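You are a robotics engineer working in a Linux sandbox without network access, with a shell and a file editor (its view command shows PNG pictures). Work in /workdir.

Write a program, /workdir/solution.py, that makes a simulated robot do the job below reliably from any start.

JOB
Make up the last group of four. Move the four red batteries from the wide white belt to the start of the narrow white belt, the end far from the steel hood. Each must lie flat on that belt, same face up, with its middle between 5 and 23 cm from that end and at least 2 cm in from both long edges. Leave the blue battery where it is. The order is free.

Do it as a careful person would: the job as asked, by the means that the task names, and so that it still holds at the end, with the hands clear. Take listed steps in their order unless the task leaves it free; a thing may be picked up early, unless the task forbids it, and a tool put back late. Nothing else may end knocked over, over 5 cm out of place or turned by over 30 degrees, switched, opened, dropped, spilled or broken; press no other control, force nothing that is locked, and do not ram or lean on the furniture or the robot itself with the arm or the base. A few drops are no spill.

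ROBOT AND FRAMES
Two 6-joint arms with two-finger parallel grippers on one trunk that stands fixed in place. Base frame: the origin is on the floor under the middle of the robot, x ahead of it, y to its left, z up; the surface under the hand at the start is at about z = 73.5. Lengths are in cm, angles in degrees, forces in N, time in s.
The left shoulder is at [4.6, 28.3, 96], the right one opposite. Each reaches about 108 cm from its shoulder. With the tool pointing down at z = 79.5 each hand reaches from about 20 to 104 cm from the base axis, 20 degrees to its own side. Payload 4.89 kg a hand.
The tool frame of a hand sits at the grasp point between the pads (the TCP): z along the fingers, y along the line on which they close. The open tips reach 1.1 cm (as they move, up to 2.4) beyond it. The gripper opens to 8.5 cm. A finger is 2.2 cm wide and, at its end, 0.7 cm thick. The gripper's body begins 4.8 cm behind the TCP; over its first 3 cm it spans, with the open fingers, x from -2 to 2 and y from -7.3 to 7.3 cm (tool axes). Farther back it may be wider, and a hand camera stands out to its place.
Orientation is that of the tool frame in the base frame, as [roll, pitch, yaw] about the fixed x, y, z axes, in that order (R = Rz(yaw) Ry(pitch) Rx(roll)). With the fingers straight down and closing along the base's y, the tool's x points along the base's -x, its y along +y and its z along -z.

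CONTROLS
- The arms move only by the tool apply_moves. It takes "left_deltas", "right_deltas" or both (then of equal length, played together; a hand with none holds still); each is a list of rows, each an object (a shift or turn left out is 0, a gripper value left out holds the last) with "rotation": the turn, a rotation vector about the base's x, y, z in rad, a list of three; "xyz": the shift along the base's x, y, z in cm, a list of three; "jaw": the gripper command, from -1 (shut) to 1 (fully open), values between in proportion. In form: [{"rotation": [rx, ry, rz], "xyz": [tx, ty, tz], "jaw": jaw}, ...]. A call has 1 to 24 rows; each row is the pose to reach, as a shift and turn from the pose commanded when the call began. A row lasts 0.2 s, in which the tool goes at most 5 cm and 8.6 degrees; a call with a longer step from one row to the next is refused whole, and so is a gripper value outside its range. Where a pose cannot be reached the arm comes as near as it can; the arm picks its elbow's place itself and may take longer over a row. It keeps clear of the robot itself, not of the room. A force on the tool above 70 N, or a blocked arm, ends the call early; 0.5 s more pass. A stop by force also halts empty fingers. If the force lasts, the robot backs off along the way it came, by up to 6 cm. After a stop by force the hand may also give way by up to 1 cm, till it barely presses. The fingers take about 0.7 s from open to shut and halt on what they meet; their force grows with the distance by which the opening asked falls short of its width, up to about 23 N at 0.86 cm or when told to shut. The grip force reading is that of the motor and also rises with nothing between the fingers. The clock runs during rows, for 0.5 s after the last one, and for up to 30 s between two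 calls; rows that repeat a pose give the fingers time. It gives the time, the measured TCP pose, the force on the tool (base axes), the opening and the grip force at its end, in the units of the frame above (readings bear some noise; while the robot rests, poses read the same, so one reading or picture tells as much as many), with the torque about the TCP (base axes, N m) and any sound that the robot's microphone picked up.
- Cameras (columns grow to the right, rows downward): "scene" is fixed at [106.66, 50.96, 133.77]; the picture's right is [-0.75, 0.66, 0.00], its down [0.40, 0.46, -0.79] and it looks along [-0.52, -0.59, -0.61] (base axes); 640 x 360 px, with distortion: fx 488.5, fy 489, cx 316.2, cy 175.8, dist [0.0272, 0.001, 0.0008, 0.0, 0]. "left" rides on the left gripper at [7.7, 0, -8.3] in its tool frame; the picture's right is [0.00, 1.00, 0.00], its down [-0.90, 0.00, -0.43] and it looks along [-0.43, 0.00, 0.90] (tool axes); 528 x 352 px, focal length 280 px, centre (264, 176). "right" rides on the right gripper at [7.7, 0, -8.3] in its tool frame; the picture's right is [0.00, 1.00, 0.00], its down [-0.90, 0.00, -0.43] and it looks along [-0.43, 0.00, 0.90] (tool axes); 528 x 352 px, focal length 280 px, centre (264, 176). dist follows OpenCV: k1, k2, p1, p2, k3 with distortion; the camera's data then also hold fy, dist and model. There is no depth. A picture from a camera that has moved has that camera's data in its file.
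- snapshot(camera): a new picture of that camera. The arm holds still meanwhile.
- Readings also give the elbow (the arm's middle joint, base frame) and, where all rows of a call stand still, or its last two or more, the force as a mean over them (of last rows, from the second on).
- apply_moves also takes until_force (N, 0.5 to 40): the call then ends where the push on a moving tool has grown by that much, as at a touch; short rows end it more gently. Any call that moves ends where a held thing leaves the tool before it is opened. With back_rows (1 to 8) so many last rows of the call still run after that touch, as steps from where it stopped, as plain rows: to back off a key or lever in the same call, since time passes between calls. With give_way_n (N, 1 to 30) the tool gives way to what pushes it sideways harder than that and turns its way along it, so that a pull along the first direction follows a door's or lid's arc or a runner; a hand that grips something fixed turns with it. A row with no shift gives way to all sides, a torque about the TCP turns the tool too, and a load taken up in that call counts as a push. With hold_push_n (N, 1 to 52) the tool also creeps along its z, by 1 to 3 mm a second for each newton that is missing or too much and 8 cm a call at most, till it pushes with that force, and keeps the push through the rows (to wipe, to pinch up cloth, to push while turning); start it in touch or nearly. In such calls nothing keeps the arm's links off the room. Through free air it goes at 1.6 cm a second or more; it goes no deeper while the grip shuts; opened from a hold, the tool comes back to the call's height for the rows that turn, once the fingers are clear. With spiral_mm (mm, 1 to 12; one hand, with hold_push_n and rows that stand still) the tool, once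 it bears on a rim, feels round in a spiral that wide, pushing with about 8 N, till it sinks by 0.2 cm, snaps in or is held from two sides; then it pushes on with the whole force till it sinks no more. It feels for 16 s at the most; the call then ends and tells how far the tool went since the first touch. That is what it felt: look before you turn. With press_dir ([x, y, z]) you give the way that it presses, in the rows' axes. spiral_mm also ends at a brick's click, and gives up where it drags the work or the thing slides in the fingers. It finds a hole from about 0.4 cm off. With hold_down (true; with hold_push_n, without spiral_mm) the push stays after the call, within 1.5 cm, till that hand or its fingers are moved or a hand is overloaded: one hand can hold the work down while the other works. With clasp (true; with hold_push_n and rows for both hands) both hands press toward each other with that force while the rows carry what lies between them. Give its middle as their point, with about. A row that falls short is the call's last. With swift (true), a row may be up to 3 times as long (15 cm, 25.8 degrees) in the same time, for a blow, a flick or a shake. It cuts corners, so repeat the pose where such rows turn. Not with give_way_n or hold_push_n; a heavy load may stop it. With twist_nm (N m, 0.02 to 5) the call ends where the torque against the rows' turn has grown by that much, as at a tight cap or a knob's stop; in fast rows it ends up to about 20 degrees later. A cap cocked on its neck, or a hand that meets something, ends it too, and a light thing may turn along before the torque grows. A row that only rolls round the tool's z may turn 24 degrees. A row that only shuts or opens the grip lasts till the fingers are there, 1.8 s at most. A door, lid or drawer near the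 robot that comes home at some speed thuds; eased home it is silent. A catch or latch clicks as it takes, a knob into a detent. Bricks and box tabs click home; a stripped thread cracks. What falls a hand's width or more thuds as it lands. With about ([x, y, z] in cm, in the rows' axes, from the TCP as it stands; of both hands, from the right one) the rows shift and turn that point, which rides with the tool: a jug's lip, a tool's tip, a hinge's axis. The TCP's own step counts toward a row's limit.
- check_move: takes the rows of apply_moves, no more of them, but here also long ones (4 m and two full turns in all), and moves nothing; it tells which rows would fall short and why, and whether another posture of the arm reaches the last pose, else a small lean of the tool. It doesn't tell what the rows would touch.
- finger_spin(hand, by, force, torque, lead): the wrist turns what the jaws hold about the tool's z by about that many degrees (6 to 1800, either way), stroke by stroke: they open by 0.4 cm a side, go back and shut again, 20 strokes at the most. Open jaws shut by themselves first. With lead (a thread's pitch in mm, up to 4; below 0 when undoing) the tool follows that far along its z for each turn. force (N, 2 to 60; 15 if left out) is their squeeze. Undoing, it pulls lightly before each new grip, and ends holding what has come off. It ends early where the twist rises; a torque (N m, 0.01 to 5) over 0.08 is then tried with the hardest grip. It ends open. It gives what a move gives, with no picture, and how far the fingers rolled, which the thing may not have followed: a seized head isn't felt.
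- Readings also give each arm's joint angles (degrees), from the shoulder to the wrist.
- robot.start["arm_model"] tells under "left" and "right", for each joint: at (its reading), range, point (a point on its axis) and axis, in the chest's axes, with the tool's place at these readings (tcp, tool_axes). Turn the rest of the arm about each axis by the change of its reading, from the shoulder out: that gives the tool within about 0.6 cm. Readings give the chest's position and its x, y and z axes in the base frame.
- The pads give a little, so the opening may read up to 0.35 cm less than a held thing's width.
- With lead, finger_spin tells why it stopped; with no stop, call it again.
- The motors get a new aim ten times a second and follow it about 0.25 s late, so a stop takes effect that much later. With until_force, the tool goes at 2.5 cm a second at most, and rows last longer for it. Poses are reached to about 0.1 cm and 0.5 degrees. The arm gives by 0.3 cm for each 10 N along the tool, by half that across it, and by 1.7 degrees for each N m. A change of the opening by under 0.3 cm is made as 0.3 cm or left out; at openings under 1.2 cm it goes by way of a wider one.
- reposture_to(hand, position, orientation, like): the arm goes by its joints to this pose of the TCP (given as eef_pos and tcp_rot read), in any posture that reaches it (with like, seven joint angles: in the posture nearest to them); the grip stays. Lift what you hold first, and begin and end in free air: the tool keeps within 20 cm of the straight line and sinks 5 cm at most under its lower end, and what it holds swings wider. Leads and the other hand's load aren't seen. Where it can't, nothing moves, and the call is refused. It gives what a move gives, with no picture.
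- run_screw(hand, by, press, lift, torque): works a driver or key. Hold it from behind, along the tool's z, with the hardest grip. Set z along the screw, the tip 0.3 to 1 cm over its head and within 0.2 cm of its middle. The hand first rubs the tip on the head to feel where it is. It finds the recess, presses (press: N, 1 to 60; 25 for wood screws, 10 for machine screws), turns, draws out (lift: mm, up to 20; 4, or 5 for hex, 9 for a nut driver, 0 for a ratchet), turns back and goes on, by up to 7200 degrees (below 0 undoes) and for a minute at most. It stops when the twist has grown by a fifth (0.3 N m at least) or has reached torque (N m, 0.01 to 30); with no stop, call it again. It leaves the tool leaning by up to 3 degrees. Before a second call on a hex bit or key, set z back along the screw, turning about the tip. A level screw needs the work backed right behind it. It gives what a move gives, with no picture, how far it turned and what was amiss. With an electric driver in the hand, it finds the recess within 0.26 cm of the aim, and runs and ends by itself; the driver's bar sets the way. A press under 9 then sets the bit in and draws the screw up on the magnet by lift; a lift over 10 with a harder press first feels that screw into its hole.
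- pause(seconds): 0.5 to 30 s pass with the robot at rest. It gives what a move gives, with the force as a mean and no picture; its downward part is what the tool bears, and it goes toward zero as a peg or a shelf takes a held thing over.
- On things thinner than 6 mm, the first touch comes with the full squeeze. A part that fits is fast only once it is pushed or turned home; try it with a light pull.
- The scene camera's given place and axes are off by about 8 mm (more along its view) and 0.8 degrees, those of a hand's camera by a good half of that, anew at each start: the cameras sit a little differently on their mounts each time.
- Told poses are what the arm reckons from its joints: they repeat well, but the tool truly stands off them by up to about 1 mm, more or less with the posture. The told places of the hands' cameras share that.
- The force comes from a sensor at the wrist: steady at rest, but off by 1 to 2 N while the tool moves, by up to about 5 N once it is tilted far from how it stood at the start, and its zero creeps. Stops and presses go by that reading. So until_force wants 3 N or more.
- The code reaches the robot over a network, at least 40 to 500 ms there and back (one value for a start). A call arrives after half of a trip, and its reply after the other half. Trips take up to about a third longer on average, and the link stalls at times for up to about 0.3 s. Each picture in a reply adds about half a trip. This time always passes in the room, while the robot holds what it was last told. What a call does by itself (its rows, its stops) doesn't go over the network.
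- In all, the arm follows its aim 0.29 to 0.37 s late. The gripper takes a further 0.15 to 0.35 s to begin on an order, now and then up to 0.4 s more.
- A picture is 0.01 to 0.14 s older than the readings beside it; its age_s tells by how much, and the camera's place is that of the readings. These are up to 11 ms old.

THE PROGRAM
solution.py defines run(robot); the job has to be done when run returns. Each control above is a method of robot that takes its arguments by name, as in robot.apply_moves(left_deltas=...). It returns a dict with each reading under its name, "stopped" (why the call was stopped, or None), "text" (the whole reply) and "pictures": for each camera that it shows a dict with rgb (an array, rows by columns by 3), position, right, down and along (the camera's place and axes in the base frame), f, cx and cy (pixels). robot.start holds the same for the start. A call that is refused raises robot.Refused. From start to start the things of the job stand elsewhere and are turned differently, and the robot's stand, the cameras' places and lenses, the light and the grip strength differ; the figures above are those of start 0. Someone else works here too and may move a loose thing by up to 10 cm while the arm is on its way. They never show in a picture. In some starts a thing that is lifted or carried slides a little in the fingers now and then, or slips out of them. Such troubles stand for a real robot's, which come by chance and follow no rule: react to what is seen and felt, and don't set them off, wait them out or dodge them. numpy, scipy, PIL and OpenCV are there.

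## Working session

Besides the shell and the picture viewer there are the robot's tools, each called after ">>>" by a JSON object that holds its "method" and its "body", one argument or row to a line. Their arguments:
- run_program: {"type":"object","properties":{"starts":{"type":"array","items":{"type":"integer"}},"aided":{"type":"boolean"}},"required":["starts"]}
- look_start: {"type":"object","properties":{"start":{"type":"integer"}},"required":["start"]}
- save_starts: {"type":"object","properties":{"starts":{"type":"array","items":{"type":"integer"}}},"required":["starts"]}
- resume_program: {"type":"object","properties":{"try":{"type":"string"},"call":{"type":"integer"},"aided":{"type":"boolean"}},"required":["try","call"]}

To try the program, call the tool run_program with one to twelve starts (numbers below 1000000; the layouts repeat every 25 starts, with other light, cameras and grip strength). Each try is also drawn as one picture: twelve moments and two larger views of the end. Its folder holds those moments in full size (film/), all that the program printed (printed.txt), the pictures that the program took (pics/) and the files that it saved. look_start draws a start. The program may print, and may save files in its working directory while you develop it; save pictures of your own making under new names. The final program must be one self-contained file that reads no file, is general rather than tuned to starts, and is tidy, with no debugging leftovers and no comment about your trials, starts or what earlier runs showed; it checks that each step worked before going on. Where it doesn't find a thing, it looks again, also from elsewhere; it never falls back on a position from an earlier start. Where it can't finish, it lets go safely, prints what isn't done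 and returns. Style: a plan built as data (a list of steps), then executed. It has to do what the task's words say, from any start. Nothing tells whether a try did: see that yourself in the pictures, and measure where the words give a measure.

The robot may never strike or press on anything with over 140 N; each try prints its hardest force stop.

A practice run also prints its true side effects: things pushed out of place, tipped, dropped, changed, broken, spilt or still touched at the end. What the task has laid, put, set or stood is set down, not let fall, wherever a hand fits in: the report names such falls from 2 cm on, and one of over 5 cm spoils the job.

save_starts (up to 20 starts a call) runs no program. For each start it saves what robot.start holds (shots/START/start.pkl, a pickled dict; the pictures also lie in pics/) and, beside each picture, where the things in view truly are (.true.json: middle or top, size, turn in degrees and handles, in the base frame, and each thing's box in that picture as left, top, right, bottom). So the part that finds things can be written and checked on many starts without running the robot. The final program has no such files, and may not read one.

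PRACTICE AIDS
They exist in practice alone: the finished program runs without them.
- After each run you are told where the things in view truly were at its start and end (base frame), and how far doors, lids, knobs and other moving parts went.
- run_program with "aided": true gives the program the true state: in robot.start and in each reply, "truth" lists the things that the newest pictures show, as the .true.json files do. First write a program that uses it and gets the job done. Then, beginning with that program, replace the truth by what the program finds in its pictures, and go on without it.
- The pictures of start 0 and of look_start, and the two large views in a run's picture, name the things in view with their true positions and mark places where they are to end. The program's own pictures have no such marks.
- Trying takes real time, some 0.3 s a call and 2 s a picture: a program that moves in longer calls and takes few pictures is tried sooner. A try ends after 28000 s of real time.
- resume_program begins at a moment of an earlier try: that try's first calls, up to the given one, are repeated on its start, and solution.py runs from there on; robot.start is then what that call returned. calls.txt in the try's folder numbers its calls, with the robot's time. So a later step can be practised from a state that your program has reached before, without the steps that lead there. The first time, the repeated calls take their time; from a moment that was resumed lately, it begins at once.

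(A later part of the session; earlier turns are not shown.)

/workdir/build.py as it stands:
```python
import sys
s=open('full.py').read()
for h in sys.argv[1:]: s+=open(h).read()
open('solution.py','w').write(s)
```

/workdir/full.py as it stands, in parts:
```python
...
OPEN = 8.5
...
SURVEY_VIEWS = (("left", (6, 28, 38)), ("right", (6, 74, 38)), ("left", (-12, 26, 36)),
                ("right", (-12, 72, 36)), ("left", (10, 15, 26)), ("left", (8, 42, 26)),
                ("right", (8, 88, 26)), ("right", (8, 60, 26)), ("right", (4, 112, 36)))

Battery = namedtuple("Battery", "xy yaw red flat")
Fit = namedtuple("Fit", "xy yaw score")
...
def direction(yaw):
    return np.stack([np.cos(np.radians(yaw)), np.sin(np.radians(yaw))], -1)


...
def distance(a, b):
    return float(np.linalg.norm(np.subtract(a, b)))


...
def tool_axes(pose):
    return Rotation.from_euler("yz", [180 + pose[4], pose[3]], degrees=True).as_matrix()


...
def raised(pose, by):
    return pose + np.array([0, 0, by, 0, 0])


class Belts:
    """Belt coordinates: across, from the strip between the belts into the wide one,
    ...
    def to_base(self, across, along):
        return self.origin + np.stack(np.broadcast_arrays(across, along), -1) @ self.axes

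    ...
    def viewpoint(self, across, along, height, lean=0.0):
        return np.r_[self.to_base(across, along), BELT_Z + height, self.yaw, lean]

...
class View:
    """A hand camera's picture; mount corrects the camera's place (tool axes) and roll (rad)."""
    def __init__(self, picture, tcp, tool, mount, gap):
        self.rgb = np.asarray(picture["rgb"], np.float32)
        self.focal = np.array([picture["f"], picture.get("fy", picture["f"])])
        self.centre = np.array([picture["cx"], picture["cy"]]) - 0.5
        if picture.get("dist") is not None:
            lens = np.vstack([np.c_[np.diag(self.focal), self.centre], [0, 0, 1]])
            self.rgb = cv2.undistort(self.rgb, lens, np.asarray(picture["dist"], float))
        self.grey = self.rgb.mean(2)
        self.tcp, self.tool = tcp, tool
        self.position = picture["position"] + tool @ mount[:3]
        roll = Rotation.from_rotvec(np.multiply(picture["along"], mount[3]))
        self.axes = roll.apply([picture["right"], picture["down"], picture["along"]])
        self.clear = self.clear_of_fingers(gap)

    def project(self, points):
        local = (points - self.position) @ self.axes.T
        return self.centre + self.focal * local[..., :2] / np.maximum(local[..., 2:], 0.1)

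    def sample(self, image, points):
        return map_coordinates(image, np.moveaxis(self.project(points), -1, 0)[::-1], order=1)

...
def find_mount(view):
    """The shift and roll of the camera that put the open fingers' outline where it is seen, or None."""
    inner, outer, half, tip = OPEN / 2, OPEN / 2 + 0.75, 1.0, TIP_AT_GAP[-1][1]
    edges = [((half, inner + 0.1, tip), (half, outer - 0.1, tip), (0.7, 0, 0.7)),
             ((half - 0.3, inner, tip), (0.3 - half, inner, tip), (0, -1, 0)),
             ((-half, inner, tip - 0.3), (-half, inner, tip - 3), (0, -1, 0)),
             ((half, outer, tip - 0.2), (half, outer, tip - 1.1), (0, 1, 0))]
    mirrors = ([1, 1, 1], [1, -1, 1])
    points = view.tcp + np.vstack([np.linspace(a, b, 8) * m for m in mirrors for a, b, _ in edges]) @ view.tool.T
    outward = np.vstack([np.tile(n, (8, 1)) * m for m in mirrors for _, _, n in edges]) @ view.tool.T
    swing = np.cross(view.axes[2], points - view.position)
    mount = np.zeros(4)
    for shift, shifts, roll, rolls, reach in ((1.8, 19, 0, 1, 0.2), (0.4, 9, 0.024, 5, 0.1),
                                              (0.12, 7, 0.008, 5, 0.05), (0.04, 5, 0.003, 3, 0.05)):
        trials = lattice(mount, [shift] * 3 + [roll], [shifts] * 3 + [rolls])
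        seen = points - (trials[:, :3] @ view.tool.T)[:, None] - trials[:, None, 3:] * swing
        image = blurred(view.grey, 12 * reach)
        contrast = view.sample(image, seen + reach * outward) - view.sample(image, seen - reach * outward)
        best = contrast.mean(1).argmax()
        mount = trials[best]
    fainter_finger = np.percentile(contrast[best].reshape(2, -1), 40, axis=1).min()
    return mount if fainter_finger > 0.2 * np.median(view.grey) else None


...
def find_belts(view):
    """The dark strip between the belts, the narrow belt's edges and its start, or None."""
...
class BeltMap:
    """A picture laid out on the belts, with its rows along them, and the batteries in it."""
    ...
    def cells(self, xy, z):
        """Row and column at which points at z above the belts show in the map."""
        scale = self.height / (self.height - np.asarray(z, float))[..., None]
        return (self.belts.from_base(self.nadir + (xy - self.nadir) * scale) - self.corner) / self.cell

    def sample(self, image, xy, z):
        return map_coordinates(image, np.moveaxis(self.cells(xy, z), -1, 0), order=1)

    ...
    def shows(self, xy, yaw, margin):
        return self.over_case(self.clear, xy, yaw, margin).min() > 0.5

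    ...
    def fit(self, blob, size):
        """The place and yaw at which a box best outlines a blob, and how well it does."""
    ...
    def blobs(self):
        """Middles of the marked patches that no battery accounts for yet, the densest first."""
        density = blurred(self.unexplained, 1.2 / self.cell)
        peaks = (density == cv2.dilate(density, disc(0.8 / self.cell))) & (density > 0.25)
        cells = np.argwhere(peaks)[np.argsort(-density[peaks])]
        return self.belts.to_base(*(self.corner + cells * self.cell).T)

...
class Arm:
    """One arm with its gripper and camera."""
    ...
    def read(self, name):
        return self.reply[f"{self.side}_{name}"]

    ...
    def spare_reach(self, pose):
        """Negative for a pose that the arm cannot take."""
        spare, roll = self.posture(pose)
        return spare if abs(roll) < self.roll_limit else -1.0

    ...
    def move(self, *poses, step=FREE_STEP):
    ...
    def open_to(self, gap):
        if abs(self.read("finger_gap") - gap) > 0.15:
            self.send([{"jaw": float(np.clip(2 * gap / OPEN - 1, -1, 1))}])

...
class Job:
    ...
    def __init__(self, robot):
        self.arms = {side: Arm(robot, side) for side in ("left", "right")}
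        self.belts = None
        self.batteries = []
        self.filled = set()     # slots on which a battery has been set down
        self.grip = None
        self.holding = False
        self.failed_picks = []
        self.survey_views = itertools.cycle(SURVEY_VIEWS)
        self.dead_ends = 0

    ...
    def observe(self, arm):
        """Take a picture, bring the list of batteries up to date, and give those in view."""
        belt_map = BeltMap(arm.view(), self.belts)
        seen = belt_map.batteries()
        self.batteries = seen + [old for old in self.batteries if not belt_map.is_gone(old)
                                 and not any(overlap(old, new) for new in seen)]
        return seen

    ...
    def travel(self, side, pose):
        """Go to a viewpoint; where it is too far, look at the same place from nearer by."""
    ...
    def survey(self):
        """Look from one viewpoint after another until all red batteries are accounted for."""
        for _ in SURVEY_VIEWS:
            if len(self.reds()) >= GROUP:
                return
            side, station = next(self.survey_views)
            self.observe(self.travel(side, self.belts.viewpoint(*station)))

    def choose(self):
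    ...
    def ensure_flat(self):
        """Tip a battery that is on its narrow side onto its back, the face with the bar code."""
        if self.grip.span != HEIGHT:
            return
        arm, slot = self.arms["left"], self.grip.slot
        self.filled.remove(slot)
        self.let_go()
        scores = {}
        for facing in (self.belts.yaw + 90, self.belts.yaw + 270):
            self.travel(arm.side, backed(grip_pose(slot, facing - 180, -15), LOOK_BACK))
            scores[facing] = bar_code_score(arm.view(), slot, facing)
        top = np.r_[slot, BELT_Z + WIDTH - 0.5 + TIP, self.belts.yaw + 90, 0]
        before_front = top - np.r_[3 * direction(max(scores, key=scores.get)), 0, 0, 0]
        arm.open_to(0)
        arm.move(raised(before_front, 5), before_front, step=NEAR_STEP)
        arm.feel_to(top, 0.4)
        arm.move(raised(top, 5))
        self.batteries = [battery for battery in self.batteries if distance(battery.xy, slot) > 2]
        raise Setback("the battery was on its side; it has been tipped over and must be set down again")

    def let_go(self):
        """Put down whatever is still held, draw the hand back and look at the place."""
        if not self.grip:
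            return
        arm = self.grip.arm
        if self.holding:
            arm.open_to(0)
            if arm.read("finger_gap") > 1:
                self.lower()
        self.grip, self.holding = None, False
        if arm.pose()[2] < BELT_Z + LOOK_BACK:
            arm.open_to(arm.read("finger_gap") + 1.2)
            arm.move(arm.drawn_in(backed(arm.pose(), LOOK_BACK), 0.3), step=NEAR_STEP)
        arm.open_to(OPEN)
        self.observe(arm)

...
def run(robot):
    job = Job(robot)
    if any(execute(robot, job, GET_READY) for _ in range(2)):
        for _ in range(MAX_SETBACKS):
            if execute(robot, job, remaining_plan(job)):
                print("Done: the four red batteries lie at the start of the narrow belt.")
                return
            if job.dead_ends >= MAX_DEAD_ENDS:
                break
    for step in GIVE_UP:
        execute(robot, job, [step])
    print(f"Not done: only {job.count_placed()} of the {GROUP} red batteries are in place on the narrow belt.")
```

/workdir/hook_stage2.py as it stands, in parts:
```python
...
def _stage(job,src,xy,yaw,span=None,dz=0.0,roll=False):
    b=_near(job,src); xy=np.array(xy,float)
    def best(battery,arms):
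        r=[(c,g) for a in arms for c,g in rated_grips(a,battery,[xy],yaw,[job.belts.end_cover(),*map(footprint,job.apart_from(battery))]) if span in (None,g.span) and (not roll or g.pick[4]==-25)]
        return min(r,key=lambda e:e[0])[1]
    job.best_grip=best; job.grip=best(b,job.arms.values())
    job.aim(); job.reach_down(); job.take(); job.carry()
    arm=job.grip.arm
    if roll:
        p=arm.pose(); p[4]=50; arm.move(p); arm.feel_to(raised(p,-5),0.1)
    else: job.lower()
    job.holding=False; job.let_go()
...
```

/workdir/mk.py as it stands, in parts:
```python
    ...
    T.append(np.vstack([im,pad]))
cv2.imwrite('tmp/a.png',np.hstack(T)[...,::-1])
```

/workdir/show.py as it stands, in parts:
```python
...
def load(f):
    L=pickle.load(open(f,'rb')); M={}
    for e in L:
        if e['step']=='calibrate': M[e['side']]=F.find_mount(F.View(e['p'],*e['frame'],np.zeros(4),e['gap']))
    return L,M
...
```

```bash
cd /workdir && cat > ends.py <<'E'
import glob,sys,cv2,numpy as np
T=[]
for d in sorted(glob.glob(sys.argv[1])):
    P=sorted(glob.glob(d+'/pics/*_left.png')); im=cv2.imread(P[-1])[20:240,140:440].copy(); n=d.split('start')[1]
    print(n,len(glob.glob(d+'/pics/*.png')),end='; '); cv2.putText(im,n,(3,14),0,.5,(0,255,255)); T.append(im)
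cv2.imwrite('tmp/g.png',np.vstack([np.hstack(T[i:i+4]) for i in range(0,len(T),4)]))
E
python3 ends.py 'runs/016*'; echo; ls runs/016_start3415/pics | grep png | tr '\n' ' '
```

```text
10006 23; 1024 19; 11112 18; 12222 20; 13305 26; 2303 24; 3415 21; 4504 17; 5613 19; 6708 19; 7816 21; 8917 17; 
000_left.png 000_right.png 000_scene.png 002_left.png 006_left.png 009_right.png 011_left.png 014_left.png 016_right.png 019_left.png 021_right.png 024_left.png 028_right.png 045_right.png 048_right.png 063_right.png 066_right.png 083_right.png 087_left.png 100_left.png 103_left.png 
```

View /workdir/tmp/g.png

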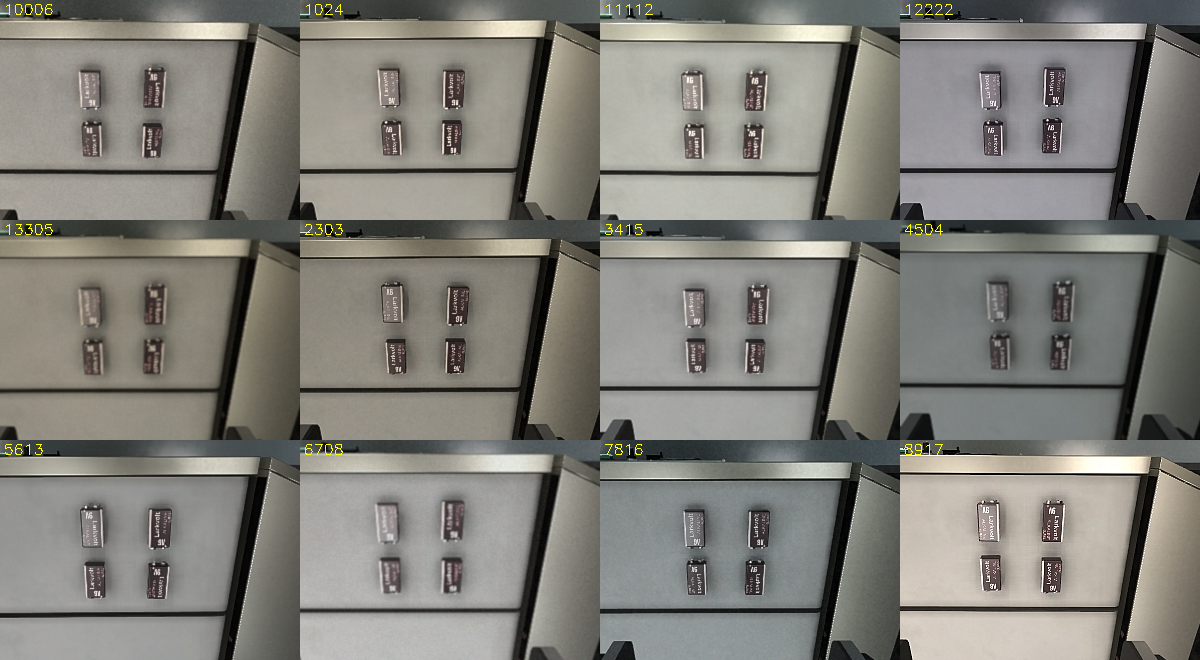

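View /workdir/runs/016_start13305/film.png

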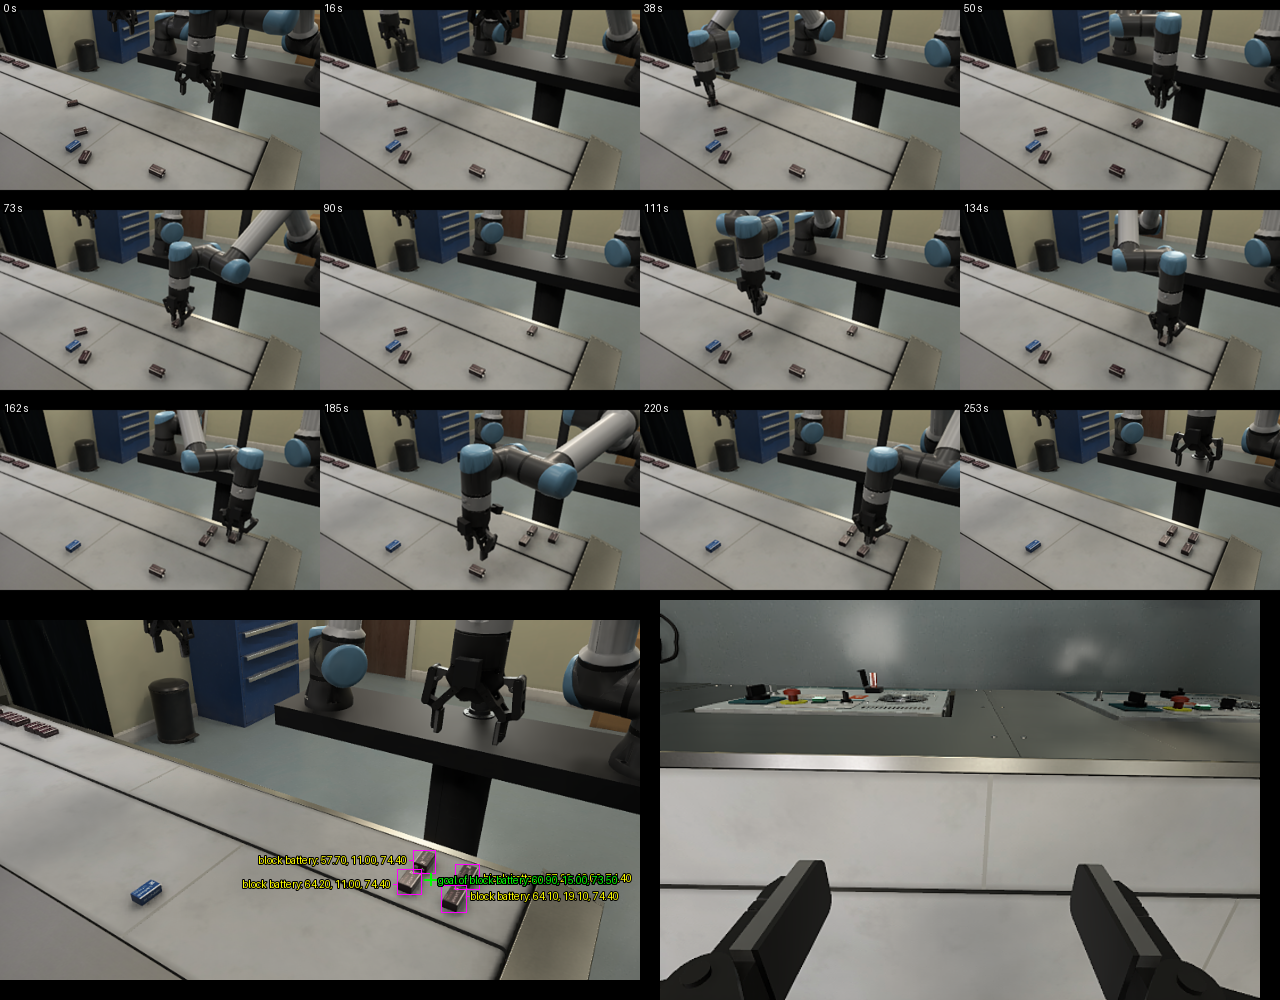

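```bash
cd /workdir && cat > off.py <<'E'
import json,sys,cv2,numpy as np,full as F
d='runs/016_start3415/pics/'
C=np.array([[0,1,0],[-.9,0,-.43],[-.43,0,.9]]); C/=np.linalg.norm(C,axis=1,keepdims=True)
def view(n,mount):
    p=json.load(open(d+n+'.json')); p=p.get('camera',p) if isinstance(p.get('camera'),dict) else p
    p['rgb']=cv2.imread(d+n+'.png')[...,::-1]; tool=np.array([p['right'],p['down'],p['along']]).T@C
    p['position']=np.array(p['position']); return F.View(p,p['position']-tool@[7.7,0,-8.3],tool,mount,8.5)
M={'left':F.find_mount(view('006_left',np.zeros(4))),'right':F.find_mount(view('009_right',np.zeros(4)))}; print(M)
b=F.find_belts(view('011_left',M['left'])); T=[]
true=[(98.5,10.5),(102.7,-16.6),(89.4,-26.8),(98.6,-44.6)]
for n in ('014_left','016_right','019_left','021_right','024_left'):
    v=view(n,M[n[4:]]); m=F.BeltMap(v,b)
    print(n,[(f.xy.round(1).tolist(),round(float(f.score),2),bool(m.shows(f.xy,f.yaw,.3))) for f in (m.fit(x,F.CASE) for x in m.blobs()) if min(F.distance(f.xy,t) for t in true)<3])
    if n=='014_left':
        u,w=v.project(np.r_[true[0],75]).astype(int); T.append(cv2.resize(v.rgb[w-40:w+40,u-60:u+60].astype(np.uint8),(480,320),interpolation=cv2.INTER_CUBIC))
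        r,c=m.cells(np.array(true[0]),1).astype(int); T.append(np.repeat(cv2.resize((m.marks[r-40:r+40,c-60:c+60][:,::-1]*255).astype(np.uint8),(480,320))[...,None],3,2))
cv2.imwrite('tmp/a.png',np.hstack(T)[...,::-1])
E
python3 off.py
```

```text
{'left': array([ 0.18 , -0.24 , -0.66 , -0.001]), 'right': array([ 0.04 , -0.12 , -0.54 ,  0.011])}
014_left [([89.3, -26.5], 0.88, True), ([98.1, 10.4], 0.89, True), ([98.9, -43.3], 0.53, False), ([102.3, -16.7], 0.54, False)]
016_right [([89.1, -26.8], 0.83, True), ([102.0, -15.7], 0.51, False), ([98.1, -44.5], 0.78, True)]
019_left [([89.1, -26.5], 0.85, True), ([98.0, 10.4], 0.88, True)]
021_right [([98.0, -44.6], 0.85, True), ([88.9, -26.9], 0.79, True), ([102.0, -18.1], 0.48, False)]
024_left [([102.6, -16.6], 0.77, True), ([98.1, 10.5], 0.9, True)]
```

View /workdir/tmp/a.png

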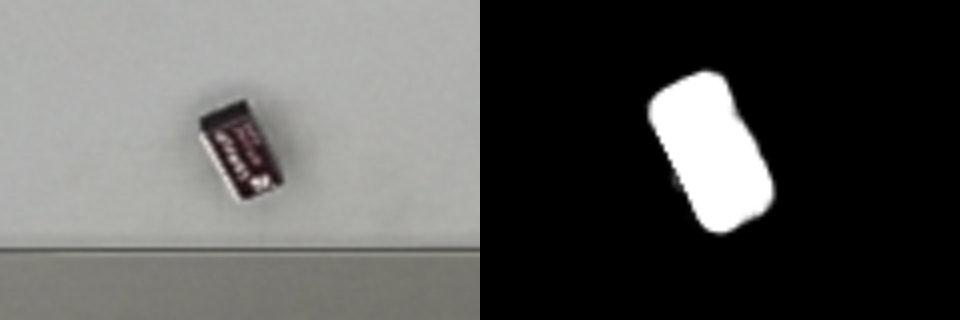

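```bash
cd /workdir && cat > cover.py <<'E'
import pickle,cv2,numpy as np,full as F
C=np.array([[0,1,0],[-.9,0,-.43],[-.43,0,.9]]); C/=np.linalg.norm(C,axis=1,keepdims=True)
class R: start=pickle.load(open('shots/0/start.pkl','rb'))
arms={s:F.Arm(R,s) for s in ('left','right')}
ac,al=np.arange(-16,30,1.),np.arange(3,112,1.); T=[]
for gx,gy in ((60.9,15),(65.9,20),(70.9,15),(70.9,25)):
    b=F.Belts(np.array([gx+9.3,gy+14.]),0,[-18.2,-.5]); P=b.to_base(ac[:,None],al); cnt=0; first=np.full(P.shape[:2],10)
    for k,(side,st) in enumerate(F.SURVEY_VIEWS):
        pose=b.viewpoint(*st); a=arms[side]
        while a.spare_reach(pose)<4 and pose[4]>-20: pose=pose-[2,0,0,0,2]
        if a.spare_reach(pose)<2: print('tight',gx,gy,k,a.spare_reach(pose))
        tool=F.tool_axes(pose); ax=C@tool.T
        p=dict(rgb=np.full((352,528,3),128),f=280,cx=264,cy=176,position=pose[:3]+tool@[7.7,0,-8.3],right=ax[0],down=ax[1],along=ax[2])
        m=F.BeltMap(F.View(p,pose[:3],tool,np.zeros(4),8.5),b)
        ok=np.min([m.sample(m.clear,P+3.2*F.direction(t),z) for t in range(0,360,30) for z in (0,1.7)],0)>.5
        cnt=cnt+ok; first[ok&(first==10)]=k+1
    print(gx,gy,'share seen by 0,1,2 views',[round(float((cnt==n).mean()),4) for n in (0,1,2)],'mean first',first[ac>0][:,al<85].mean().round(2))
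    col=np.array([[0,0,255],[0,160,255],[0,230,230]]+[[0,200-15*i,0] for i in range(9)],np.uint8)
    T.append(cv2.copyMakeBorder(cv2.resize(col[cnt][:,::-1],None,fx=4,fy=4,interpolation=0),3,3,3,3,0))
cv2.imwrite('tmp/a.png',np.vstack([np.hstack(T[:2]),np.hstack(T[2:])]))
E
python3 cover.py
```

```text
60.9 15 share seen by 0,1,2 views [0.0098, 0.1953, 0.1645] mean first 1.33
65.9 20 share seen by 0,1,2 views [0.0098, 0.1953, 0.1645] mean first 1.33
70.9 15 share seen by 0,1,2 views [0.0088, 0.1617, 0.1621] mean first 1.3
70.9 25 share seen by 0,1,2 views [0.0092, 0.1819, 0.1598] mean first 1.31
```

View /workdir/tmp/a.png

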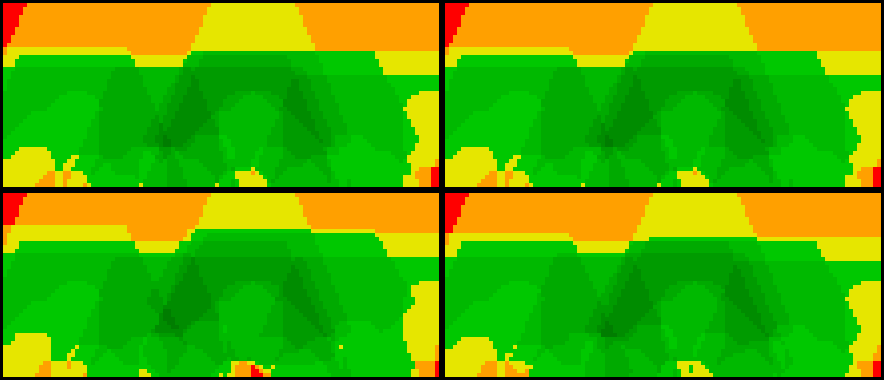

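```bash
cd /workdir && cp full.py full_v4.py && python3 - <<'E'
s=open('full.py').read()
def rep(a,b,n=1):
    global s
    assert s.count(a)==n,(a,s.count(a)); s=s.replace(a,b)
rep('''("right", (4, 112, 36)))
''','''("right", (4, 112, 36)))
SURVEY_SHIFTS = ((0, 0, 0), (0, -10, -3), (0, -5, 3))   # so that a repeated search looks from elsewhere
''')
rep('''itertools.cycle(SURVEY_VIEWS)
''','''itertools.cycle(itertools.product(SURVEY_SHIFTS, SURVEY_VIEWS))
''')
rep('''            side, station = next(self.survey_views)
            self.observe(self.travel(side, self.belts.viewpoint(*station)))
''','''            shift, (side, station) = next(self.survey_views)
            self.observe(self.travel(side, self.belts.viewpoint(*np.add(station, shift))))
''')
rep("The shift and roll of the camera that put the open fingers' outline where it is seen, or None.","The camera's shift and roll that put the open fingers where they are seen, or None.")
rep("red batteries are in place on the narrow belt.","red batteries were seen in their places.")
open('full.py','w').write(s)
c=open('cover.py').read()
c=c.replace("enumerate(F.SURVEY_VIEWS)","enumerate([(a,np.add(b,h)) for h in F.SURVEY_SHIFTS for a,b in F.SURVEY_VIEWS])")
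open('cover.py','w').write(c)
E
python3 cover.py; printf '\nGROUP=5\n' > hook_five.py; python3 build.py hook_log.py hook_five.py
```

```text
60.9 15 share seen by 0,1,2 views [0.0078, 0.0054, 0.0221] mean first 1.34Traceback (most recent call last):
  File "/workdir/cover.py", line 19, in <module>
    T.append(cv2.copyMakeBorder(cv2.resize(col[cnt][:,::-1],None,fx=4,fy=4,interpolation=0),3,3,3,3,0))
                                           ~~~^^^^^
IndexError: index 13 is out of bounds for axis 0 with size 12
```

>>> {"method": "run_program", "body": {
  "starts": [214,209]
}}

```text
start 214: the program ran to its end; ended at 432 s after 204 calls; force stops 0; side effects: none; picture: runs/017_start214/film.png
truly, at the start (base frame, cm): block battery middle [82.2, 5.6, 74.4], turned 34.0 degrees; outfeed belt start top [70.9, 15.0, 73.5], turned -90.0 degrees; block battery middle [92.1, -1.1, 74.4], turned -139.0 degrees; block battery middle [93.5, -26.8, 74.4], turned -59.0 degrees; block battery middle [82.9, -19.6, 74.4], turned -131.0 degrees; lithium battery middle [91.9, -19.0, 74.4], turned -90.0 degrees
truly, at the end (base frame, cm): block battery middle [74.5, 18.7, 74.4], turned 90.0 degrees; outfeed belt start top [70.9, 15.0, 73.5], turned -90.0 degrees; block battery middle [67.5, 18.8, 74.4], turned -91.0 degrees; block battery middle [67.3, 10.9, 74.4], turned -90.0 degrees; block battery middle [74.1, 10.8, 74.4], turned -90.0 degrees
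Setback in choose: a red battery was not found
Setback in choose: a red battery was not found
Setback in choose: a red battery was not found
Not done: only 4 of the 5 red batteries were seen in their places.

start 209: the program ran to its end; ended at 435 s after 205 calls; force stops 0; side effects: none; picture: runs/017_start209/film.png
truly, at the start (base frame, cm): block battery middle [74.2, -18.3, 74.4], turned -48.0 degrees; outfeed belt start top [60.9, 25.0, 73.5], turned -90.0 degrees; block battery middle [74.2, -5.1, 74.4], turned -130.0 degrees; block battery middle [96.6, -0.7, 74.4], turned -96.0 degrees; block battery middle [80.7, -46.6, 74.4], turned 101.0 degrees; lithium battery middle [91.1, -27.3, 74.4], turned -90.0 degrees
truly, at the end (base frame, cm): block battery middle [64.0, 20.6, 74.4], turned -90.0 degrees; outfeed belt start top [60.9, 25.0, 73.5], turned -90.0 degrees; block battery middle [57.4, 28.6, 74.4], turned -91.0 degrees; block battery middle [64.2, 28.6, 74.4], turned -91.0 degrees; block battery middle [57.6, 20.7, 74.4], turned 90.0 degrees
Setback in choose: a red battery was not found
Setback in choose: a red battery was not found
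Setback in choose: a red battery was not found
Not done: only 4 of the 5 red batteries were seen in their places.
```

```bash
cd /workdir && sed -i "s/col\[cnt\]/col[np.minimum(cnt,11)]/; s/'mean first'/'blind on wide belt',[(ac[i],al[j]) for i,j in np.argwhere(cnt==0) if ac[i]>0].__len__(),'of these past along 5',int((cnt[ac>0][:,al>5]==0).sum()),'mean first'/" cover.py && python3 cover.py; python3 build.py hook_log.py hook_stage2.py
```

```text
60.9 15 share seen by 0,1,2 views [0.0078, 0.0054, 0.0221] blind on wide belt 0 of these past along 5 0 mean first 1.34
65.9 20 share seen by 0,1,2 views [0.0076, 0.005, 0.0207] blind on wide belt 0 of these past along 5 0 mean first 1.34
70.9 15 share seen by 0,1,2 views [0.0068, 0.0038, 0.0168] blind on wide belt 0 of these past along 5 0 mean first 1.31
70.9 25 share seen by 0,1,2 views [0.0076, 0.0048, 0.0201] blind on wide belt 0 of these past along 5 0 mean first 1.31
```

>>> {"method": "run_program", "body": {
  "starts": [201,216]
}}

```text
start 201: the program crashed; ended at 27 s after 17 calls; force stops 0; side effects: group battery is still touched; picture: runs/018_start201/film.png
truly, at the start (base frame, cm): block battery middle [93.4, 10.7, 74.4], turned 149.0 degrees; outfeed belt start top [65.9, 20.0, 73.5], turned -90.0 degrees; block battery middle [84.6, 5.8, 74.4], turned -110.0 degrees; block battery middle [85.4, 15.8, 74.4], turned -23.0 degrees; block battery middle [84.0, -3.4, 74.4], turned -4.0 degrees
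truly, at the end (base frame, cm): block battery middle [93.4, 10.7, 74.4], turned 149.0 degrees; outfeed belt start top [65.9, 20.0, 73.5], turned -90.0 degrees; block battery middle [84.6, 5.8, 74.4], turned -110.0 degrees; block battery middle [85.5, 15.9, 74.4], turned -23.0 degrees; block battery middle [84.0, -3.4, 74.4], turned -4.0 degrees; lithium battery middle [96.1, 4.7, 74.4], turned -90.0 degrees
Traceback (most recent call last):
  File "solution.py", line 922, in run
    exec(SCEN)
    ~~~~^^^^^^
  File "<string>", line 4, in <module>
  File "solution.py", line 908, in _stage
    job.aim(); job.reach_down(); job.take(); job.carry()
                                 ~~~~~~~~^^
  File "solution.py", line 749, in take
    self.filled.discard(self.grip.slot)
    ~~~~~~~~~~~~~~~~~~~^^^^^^^^^^^^^^^^
TypeError: unhashable type: 'numpy.ndarray'

start 216: the program crashed; ended at 31 s after 17 calls; force stops 0; side effects: group battery is still touched; picture: runs/018_start216/film.png
truly, at the start (base frame, cm): block battery middle [97.4, 21.9, 74.4], turned -11.0 degrees; outfeed belt start top [60.9, 25.0, 73.5], turned -90.0 degrees; block battery middle [72.5, 10.3, 74.4], turned 45.0 degrees; block battery middle [86.4, -9.4, 74.4], turned 52.0 degrees; block battery middle [87.4, 8.4, 74.4], turned -93.0 degrees; lithium battery middle [91.1, 3.7, 74.4], turned -90.0 degrees
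truly, at the end (base frame, cm): block battery middle [97.4, 21.9, 74.4], turned -11.0 degrees; outfeed belt start top [60.9, 25.0, 73.5], turned -90.0 degrees; block battery middle [72.4, 10.4, 74.4], turned 45.0 degrees; block battery middle [86.4, -9.4, 74.4], turned 52.0 degrees; block battery middle [87.4, 8.4, 74.4], turned -93.0 degrees; lithium battery middle [91.1, 3.7, 74.4], turned -90.0 degrees
Traceback (most recent call last):
  File "solution.py", line 922, in run
    exec(SCEN)
    ~~~~^^^^^^
  File "<string>", line 4, in <module>
  File "solution.py", line 908, in _stage
    job.aim(); job.reach_down(); job.take(); job.carry()
                                 ~~~~~~~~^^
  File "solution.py", line 749, in take
    self.filled.discard(self.grip.slot)
    ~~~~~~~~~~~~~~~~~~~^^^^^^^^^^^^^^^^
TypeError: unhashable type: 'numpy.ndarray'
```

```bash
cd /workdir && sed -i 's/xy=np.array(xy,float)/xy=tuple(map(float,xy))/' hook_stage2.py && python3 build.py hook_log.py hook_stage2.py
```

```text
(no output)
```

>>> {"method": "run_program", "body": {
  "starts": [201,216]
}}

```text
start 201: the program ran to its end; ended at 213 s after 125 calls; force stops 0; side effects: none; picture: runs/019_start201/film.png
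truly, at the start (base frame, cm): block battery middle [93.4, 10.7, 74.4], turned 149.0 degrees; outfeed belt start top [65.9, 20.0, 73.5], turned -90.0 degrees; block battery middle [84.6, 5.8, 74.4], turned -110.0 degrees; block battery middle [85.4, 15.8, 74.4], turned -23.0 degrees; block battery middle [84.0, -3.4, 74.4], turned -4.0 degrees
truly, at the end (base frame, cm): block battery middle [69.5, 23.9, 74.4], turned 90.0 degrees; outfeed belt start top [65.9, 20.0, 73.5], turned -90.0 degrees; block battery middle [69.3, 15.9, 74.4], turned -90.0 degrees; block battery middle [62.5, 23.9, 74.4], turned -90.0 degrees; block battery middle [62.4, 15.9, 74.4], turned -91.0 degrees
staged
bar code 90 1.77
bar code 270 1.19
Setback in ensure_flat: the battery was on its side; it has been tipped over and must be set down again
Setback in aim: the battery is no longer where it was seen
Done: the four red batteries lie at the start of the narrow belt.

start 216: the program ran to its end; ended at 257 s after 135 calls; force stops 0; side effects: none; picture: runs/019_start216/film.png
truly, at the start (base frame, cm): block battery middle [97.4, 21.9, 74.4], turned -11.0 degrees; outfeed belt start top [60.9, 25.0, 73.5], turned -90.0 degrees; block battery middle [72.5, 10.3, 74.4], turned 45.0 degrees; block battery middle [86.4, -9.4, 74.4], turned 52.0 degrees; block battery middle [87.4, 8.4, 74.4], turned -93.0 degrees; lithium battery middle [91.1, 3.7, 74.4], turned -90.0 degrees
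truly, at the end (base frame, cm): block battery middle [64.5, 28.9, 74.4], turned -90.0 degrees; outfeed belt start top [60.9, 25.0, 73.5], turned -90.0 degrees; block battery middle [57.9, 29.0, 74.4], turned 90.0 degrees; block battery middle [57.9, 21.0, 74.4], turned 90.0 degrees; block battery middle [64.3, 21.0, 74.4], turned -91.0 degrees
truly, parts that move: infeed mode selector turns from -35 (shut) to 35 (open) degrees: -35 at the start, -35 to -35 on the way, -35 at the end
staged
Setback in carry: stopped in row 3 (left hand): the held thing left the tool; the commanded pose is now the measured one
bar code 90 1.09
bar code 270 2.07
Setback in ensure_flat: the battery was on its side; it has been tipped over and must be set down again
Setback in aim: the battery is no longer where it was seen
Done: the four red batteries lie at the start of the narrow belt.
```

```bash
cd /workdir && awk '/^ensure_flat/{f=1} f' runs/019_start201/trace.txt | sed -n 5,24p | cut -c1-150
```

```text
ensure_flat left n13 [62.6, 26.1, 83.1, -90.4, -15.1] gap 8.52 0.0 F[-0.3, -1.0, 0.9] sp 34.6 t90.7  
ensure_flat left n13 [62.6, 23.8, 83.1, 3.5, -15.0] gap 8.52 0.1 F[0.3, 1.1, -0.2] sp 38.6 t94.2  
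ensure_flat left n12 [62.5, 21.8, 83.2, 89.7, -14.9] gap 8.52 0.0 F[0.5, 0.8, 0.0] sp 29.5 t97.4  
ensure_flat left n1 [62.5, 21.8, 83.2, 89.7, -14.9] gap 0.0 35.5 F[0.7, 1.0, 0.2] sp 29.5 t99.7  
ensure_flat left n7 [62.6, 20.9, 78.0, 89.7, -0.0] gap 0.0 35.3 F[0.2, -0.7, 0.7] sp 32.4 t101.8  
ensure_flat left n6 [62.6, 24.0, 78.0, 89.7, -0.0] gap 0.0 35.3 F[0.1, -0.2, 0.1] sp 33.4 t103.8  
ensure_flat left n2 [62.5, 23.9, 83.0, 89.7, -0.1] gap 0.0 35.4 F[0.2, -0.1, 0.3] sp 32.5 t104.9  
SETBACK
survey right n6 [81.0, -40.1, 111.5, -0.3, 0.0] gap 8.52 0.0 F[0.0, 0.5, -0.2] sp 6.6 t107.0  
  pic 16 seen [(84.3, -3.4, 85, 'R')] known 4
survey left n12 [63.1, 7.9, 109.5, -0.2, 0.1] gap 0.0 34.4 F[-0.2, -0.4, 0.3] sp 14.8 t110.6  
  pic 17 seen [(62.8, 25.9, 0, 'R')] known 5
aim left n8 [62.8, 26.0, 83.2, 0.3, 0.0] gap 0.0 35.3 F[0.3, 0.0, 0.3] sp 32.8 t114.3  
  pic 18 seen [] known 4
SETBACK
let_go left n1 [62.8, 26.0, 83.2, 0.3, 0.0] gap 8.52 0.0 F[0.4, -0.3, 0.7] sp 32.8 t116.6  
  pic 19 seen [(62.5, 26.0, -2, 'R')] known 5
aim left n1 [62.5, 26.0, 83.2, -1.9, 0.0] gap 8.52 0.2 F[0.5, -0.2, 0.3] sp 33.1 t118.7  
  pic 20 seen [(62.6, 26.0, -2, 'R')] known 5
reach_down left n1 [62.6, 25.9, 83.2, -1.9, 0.0] gap 5.04 0.1 F[0.7, -0.3, 0.3] sp 33.1 t121.1  
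```

```bash
cd /workdir && python3 - <<'E'
s=open('full.py').read()
a='''        arm.move(raised(top, 5))
'''
assert s.count(a)==1
s=s.replace(a,a+"        arm.open_to(OPEN)\n")
open('full.py','w').write(s)
E
python3 build.py && cmp full.py solution.py && md5sum solution.py && awk 'length>110' solution.py
```

```text
c6d98ee5a5e9b7c0bd6089830fe9a9fa  solution.py
    points = view.tcp + np.vstack([np.linspace(a, b, 8) * m for m in mirrors for a, b, _ in edges]) @ view.tool.T
```

>>> {"method": "run_program", "body": {
  "starts": [31400,42501,53602,64703,75804,86905,97006,108107,219208,320309,431410,542511]
}}

```text
start 31400: the program ran to its end; ended at 127 s after 67 calls; force stops 0; side effects: none; picture: runs/020_start31400/film.png
truly, at the start (base frame, cm): block battery middle [85.1, 11.3, 74.4], turned -133.0 degrees; outfeed belt start top [60.9, 20.0, 73.5], turned -90.0 degrees; block battery middle [85.9, -15.7, 74.4], turned 100.0 degrees; block battery middle [78.6, -0.8, 74.4], turned -72.0 degrees; block battery middle [74.2, -7.7, 74.4], turned -171.0 degrees
truly, at the end (base frame, cm): block battery middle [64.2, 24.0, 74.4], turned -90.0 degrees; outfeed belt start top [60.9, 20.0, 73.5], turned -90.0 degrees; block battery middle [57.7, 16.0, 74.4], turned 90.0 degrees; block battery middle [57.2, 24.0, 74.4], turned -90.0 degrees; block battery middle [64.0, 16.0, 74.4], turned -90.0 degrees
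truly, parts that move: infeed start button slides from 0 (shut) to 3 (open) mm: -0 at the start, -0 to -0 on the way, -0 at the end; infeed mode selector turns from -35 (shut) to 35 (open) degrees: -35 at the start, -35 to -35 on the way, -35 at the end
Done: the four red batteries lie at the start of the narrow belt.

start 42501: the program ran to its end; ended at 136 s after 65 calls; force stops 0; side effects: none; picture: runs/020_start42501/film.png
truly, at the start (base frame, cm): block battery middle [93.4, 10.7, 74.4], turned 149.0 degrees; outfeed belt start top [65.9, 20.0, 73.5], turned -90.0 degrees; block battery middle [84.6, 5.8, 74.4], turned -110.0 degrees; block battery middle [85.4, 15.8, 74.4], turned -23.0 degrees; block battery middle [84.0, -3.4, 74.4], turned -4.0 degrees
truly, at the end (base frame, cm): block battery middle [62.9, 24.0, 74.4], turned 91.0 degrees; outfeed belt start top [65.9, 20.0, 73.5], turned -90.0 degrees; block battery middle [69.4, 15.9, 74.4], turned -90.0 degrees; block battery middle [69.3, 24.0, 74.4], turned -90.0 degrees; block battery middle [62.6, 16.0, 74.4], turned -90.0 degrees
Done: the four red batteries lie at the start of the narrow belt.

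start 53602: the program ran to its end; ended at 142 s after 67 calls; force stops 0; side effects: none; picture: runs/020_start53602/film.png
truly, at the start (base frame, cm): block battery middle [91.2, 18.4, 74.4], turned 61.0 degrees; outfeed belt start top [65.9, 20.0, 73.5], turned -90.0 degrees; block battery middle [92.5, 5.0, 74.4], turned 134.0 degrees; block battery middle [85.6, 1.8, 74.4], turned -175.0 degrees; block battery middle [87.6, -10.0, 74.4], turned 143.0 degrees
truly, at the end (base frame, cm): block battery middle [69.5, 23.8, 74.4], turned 90.0 degrees; outfeed belt start top [65.9, 20.0, 73.5], turned -90.0 degrees; block battery middle [62.5, 23.8, 74.4], turned 90.0 degrees; block battery middle [69.1, 15.8, 74.4], turned -90.0 degrees; block battery middle [62.5, 16.0, 74.4], turned 90.0 degrees
truly, parts that move: infeed mode selector turns from -35 (shut) to 35 (open) degrees: -35 at the start, -35 to -35 on the way, -35 at the end
Done: the four red batteries lie at the start of the narrow belt.

start 64703: the program ran to its end; ended at 153 s after 80 calls; force stops 0; side effects: none; picture: runs/020_start64703/film.png
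truly, at the start (base frame, cm): block battery middle [103.7, 20.9, 74.4], turned 88.0 degrees; outfeed belt start top [70.9, 20.0, 73.5], turned -90.0 degrees; block battery middle [92.6, 21.9, 74.4], turned 83.0 degrees; block battery middle [82.4, 19.4, 74.4], turned 99.0 degrees; block battery middle [105.5, -19.5, 74.4], turned -46.0 degrees
truly, at the end (base frame, cm): block battery middle [67.8, 24.1, 74.4], turned 90.0 degrees; outfeed belt start top [70.9, 20.0, 73.5], turned -90.0 degrees; block battery middle [74.5, 24.0, 74.4], turned 90.0 degrees; block battery middle [74.6, 16.1, 74.4], turned 90.0 degrees; block battery middle [67.1, 16.1, 74.4], turned -90.0 degrees
Done: the four red batteries lie at the start of the narrow belt.

start 75804: the program ran to its end; ended at 140 s after 67 calls; force stops 0; side effects: none; picture: runs/020_start75804/film.png
truly, at the start (base frame, cm): block battery middle [103.0, 14.5, 74.4], turned 32.0 degrees; outfeed belt start top [65.9, 20.0, 73.5], turned -90.0 degrees; block battery middle [94.0, 1.0, 74.4], turned -122.0 degrees; block battery middle [97.5, 7.3, 74.4], turned -106.0 degrees; block battery middle [88.7, -26.7, 74.4], turned 24.0 degrees
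truly, at the end (base frame, cm): block battery middle [68.9, 23.9, 74.4], turned -90.0 degrees; outfeed belt start top [65.9, 20.0, 73.5], turned -90.0 degrees; block battery middle [68.9, 16.0, 74.4], turned -90.0 degrees; block battery middle [62.1, 24.0, 74.4], turned -90.0 degrees; block battery middle [62.5, 16.0, 74.4], turned 90.0 degrees
truly, parts that move: infeed mode selector turns from -35 (shut) to 35 (open) degrees: -35 at the start, -35 to -35 on the way, -35 at the end
Done: the four red batteries lie at the start of the narrow belt.

start 86905: the program ran to its end; ended at 160 s after 71 calls; force stops 0; side effects: none; picture: runs/020_start86905/film.png
truly, at the start (base frame, cm): block battery middle [92.6, -18.6, 74.4], turned -66.0 degrees; outfeed belt start top [60.9, 15.0, 73.5], turned -90.0 degrees; block battery middle [85.1, 4.7, 74.4], turned -179.0 degrees; block battery middle [84.2, -30.1, 74.4], turned -122.0 degrees; block battery middle [72.4, -49.1, 74.4], turned 57.0 degrees; lithium battery middle [91.1, -26.0, 74.4], turned -90.0 degrees
truly, at the end (base frame, cm): block battery middle [57.4, 19.0, 74.4], turned -90.0 degrees; outfeed belt start top [60.9, 15.0, 73.5], turned -90.0 degrees; block battery middle [64.4, 18.9, 74.4], turned 90.0 degrees; block battery middle [64.2, 11.0, 74.4], turned -90.0 degrees; block battery middle [57.6, 11.0, 74.4], turned 90.0 degrees
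Done: the four red batteries lie at the start of the narrow belt.

start 97006: the program ran to its end; ended at 138 s after 67 calls; force stops 0; side effects: none; picture: runs/020_start97006/film.png
truly, at the start (base frame, cm): block battery middle [102.1, 9.1, 74.4], turned -106.0 degrees; outfeed belt start top [70.9, 25.0, 73.5], turned -90.0 degrees; block battery middle [91.8, -5.4, 74.4], turned -96.0 degrees; block battery middle [84.4, 10.6, 74.4], turned 66.0 degrees; block battery middle [86.0, -20.7, 74.4], turned 159.0 degrees
truly, at the end (base frame, cm): block battery middle [67.4, 29.1, 74.4], turned -90.0 degrees; outfeed belt start top [70.9, 25.0, 73.5], turned -90.0 degrees; block battery middle [74.4, 21.1, 74.4], turned -90.0 degrees; block battery middle [74.8, 29.1, 74.4], turned 90.0 degrees; block battery middle [67.6, 21.1, 74.4], turned 90.0 degrees
truly, parts that move: infeed mode selector turns from -35 (shut) to 35 (open) degrees: -35 at the start, -35 to -35 on the way, -35 at the end
Done: the four red batteries lie at the start of the narrow belt.

start 108107: the program ran to its end; ended at 166 s after 90 calls; force stops 0; side effects: none; picture: runs/020_start108107/film.png
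truly, at the start (base frame, cm): block battery middle [97.0, 0.2, 74.4], turned 54.0 degrees; outfeed belt start top [60.9, 25.0, 73.5], turned -90.0 degrees; block battery middle [91.5, 19.0, 74.4], turned 176.0 degrees; block battery middle [81.9, -2.2, 74.4], turned 30.0 degrees; block battery middle [83.5, -21.3, 74.4], turned -31.0 degrees; lithium battery middle [87.9, -9.0, 74.4], turned -90.0 degrees
truly, at the end (base frame, cm): block battery middle [57.8, 28.9, 74.4], turned 90.0 degrees; outfeed belt start top [60.9, 25.0, 73.5], turned -90.0 degrees; block battery middle [64.4, 29.0, 74.4], turned 90.0 degrees; block battery middle [64.3, 21.0, 74.4], turned 90.0 degrees; block battery middle [57.4, 21.0, 74.4], turned -90.0 degrees
truly, parts that move: infeed mode selector turns from -35 (shut) to 35 (open) degrees: -35 at the start, -35 to -35 on the way, -35 at the end
Setback in carry: stopped in row 3 (left hand): the held thing left the tool; the commanded pose is now the measured one
Setback in carry: stopped in row 12 (left hand): the held thing left the tool; the commanded pose is now the measured one
Done: the four red batteries lie at the start of the narrow belt.

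start 219208: the program ran to its end; ended at 126 s after 66 calls; force stops 0; side effects: none; picture: runs/020_start219208/film.png
truly, at the start (base frame, cm): block battery middle [96.7, 17.2, 74.4], turned 151.0 degrees; outfeed belt start top [65.9, 25.0, 73.5], turned -90.0 degrees; block battery middle [84.5, 21.6, 74.4], turned 50.0 degrees; block battery middle [101.3, 10.2, 74.4], turned 81.0 degrees; block battery middle [82.4, -3.1, 74.4], turned 149.0 degrees
truly, at the end (base frame, cm): block battery middle [62.4, 29.0, 74.4], turned 91.0 degrees; outfeed belt start top [65.9, 25.0, 73.5], turned -90.0 degrees; block battery middle [69.4, 29.2, 74.4], turned 90.0 degrees; block battery middle [69.5, 21.1, 74.4], turned 90.0 degrees; block battery middle [62.6, 21.1, 74.4], turned 90.0 degrees
Done: the four red batteries lie at the start of the narrow belt.

start 320309: the program ran to its end; ended at 194 s after 106 calls; force stops 0; side effects: none; picture: runs/020_start320309/film.png
truly, at the start (base frame, cm): block battery middle [74.2, -18.3, 74.4], turned -48.0 degrees; outfeed belt start top [60.9, 25.0, 73.5], turned -90.0 degrees; block battery middle [74.2, -5.1, 74.4], turned -130.0 degrees; block battery middle [96.6, -0.7, 74.4], turned -96.0 degrees; block battery middle [80.7, -46.6, 74.4], turned 101.0 degrees; lithium battery middle [91.1, -27.3, 74.4], turned -90.0 degrees
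truly, at the end (base frame, cm): block battery middle [64.1, 20.9, 74.4], turned -90.0 degrees; outfeed belt start top [60.9, 25.0, 73.5], turned -90.0 degrees; block battery middle [57.2, 29.0, 74.4], turned -90.0 degrees; block battery middle [64.0, 28.9, 74.4], turned -90.0 degrees; block battery middle [57.5, 20.8, 74.4], turned 90.0 degrees
Setback in carry: stopped in row 6 (right hand): the held thing left the tool; the commanded pose is now the measured one
Setback in carry: stopped in row 7 (left hand): the held thing left the tool; the commanded pose is now the measured one
Setback in carry: stopped in row 17 (left hand): the held thing left the tool; the commanded pose is now the measured one
Done: the four red batteries lie at the start of the narrow belt.

start 431410: the program ran to its end; ended at 116 s after 66 calls; force stops 0; side effects: none; picture: runs/020_start431410/film.png
truly, at the start (base frame, cm): block battery middle [78.1, 19.6, 74.4], turned -131.0 degrees; outfeed belt start top [60.9, 20.0, 73.5], turned -90.0 degrees; block battery middle [72.4, 12.1, 74.4], turned -170.0 degrees; block battery middle [77.4, 4.3, 74.4], turned -158.0 degrees; block battery middle [74.3, -8.0, 74.4], turned -47.0 degrees; lithium battery middle [91.1, 1.6, 74.4], turned -90.0 degrees
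truly, at the end (base frame, cm): block battery middle [64.1, 23.8, 74.4], turned -90.0 degrees; outfeed belt start top [60.9, 20.0, 73.5], turned -90.0 degrees; block battery middle [57.2, 23.8, 74.4], turned -90.0 degrees; block battery middle [64.0, 15.8, 74.4], turned -90.0 degrees; block battery middle [57.3, 15.9, 74.4], turned -90.0 degrees
Done: the four red batteries lie at the start of the narrow belt.

start 542511: the program ran to its end; ended at 192 s after 96 calls; force stops 0; side effects: none; picture: runs/020_start542511/film.png
truly, at the start (base frame, cm): block battery middle [84.9, -32.5, 74.4], turned 119.0 degrees; outfeed belt start top [65.9, 20.0, 73.5], turned -90.0 degrees; block battery middle [86.8, -12.7, 74.4], turned -143.0 degrees; block battery middle [84.4, -23.6, 74.4], turned -177.0 degrees; block battery middle [81.6, -44.4, 74.4], turned 71.0 degrees
truly, at the end (base frame, cm): block battery middle [69.4, 15.8, 74.4], turned 90.0 degrees; outfeed belt start top [65.9, 20.0, 73.5], turned -90.0 degrees; block battery middle [69.1, 23.8, 74.4], turned -90.0 degrees; block battery middle [62.3, 23.8, 74.4], turned -90.0 degrees; block battery middle [62.5, 15.8, 74.4], turned 90.0 degrees
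Setback in carry: stopped in row 9 (right hand): the held thing left the tool; the commanded pose is now the measured one
Setback in carry: stopped in row 7 (right hand): the held thing left the tool; the commanded pose is now the measured one
Done: the four red batteries lie at the start of the narrow belt.
```

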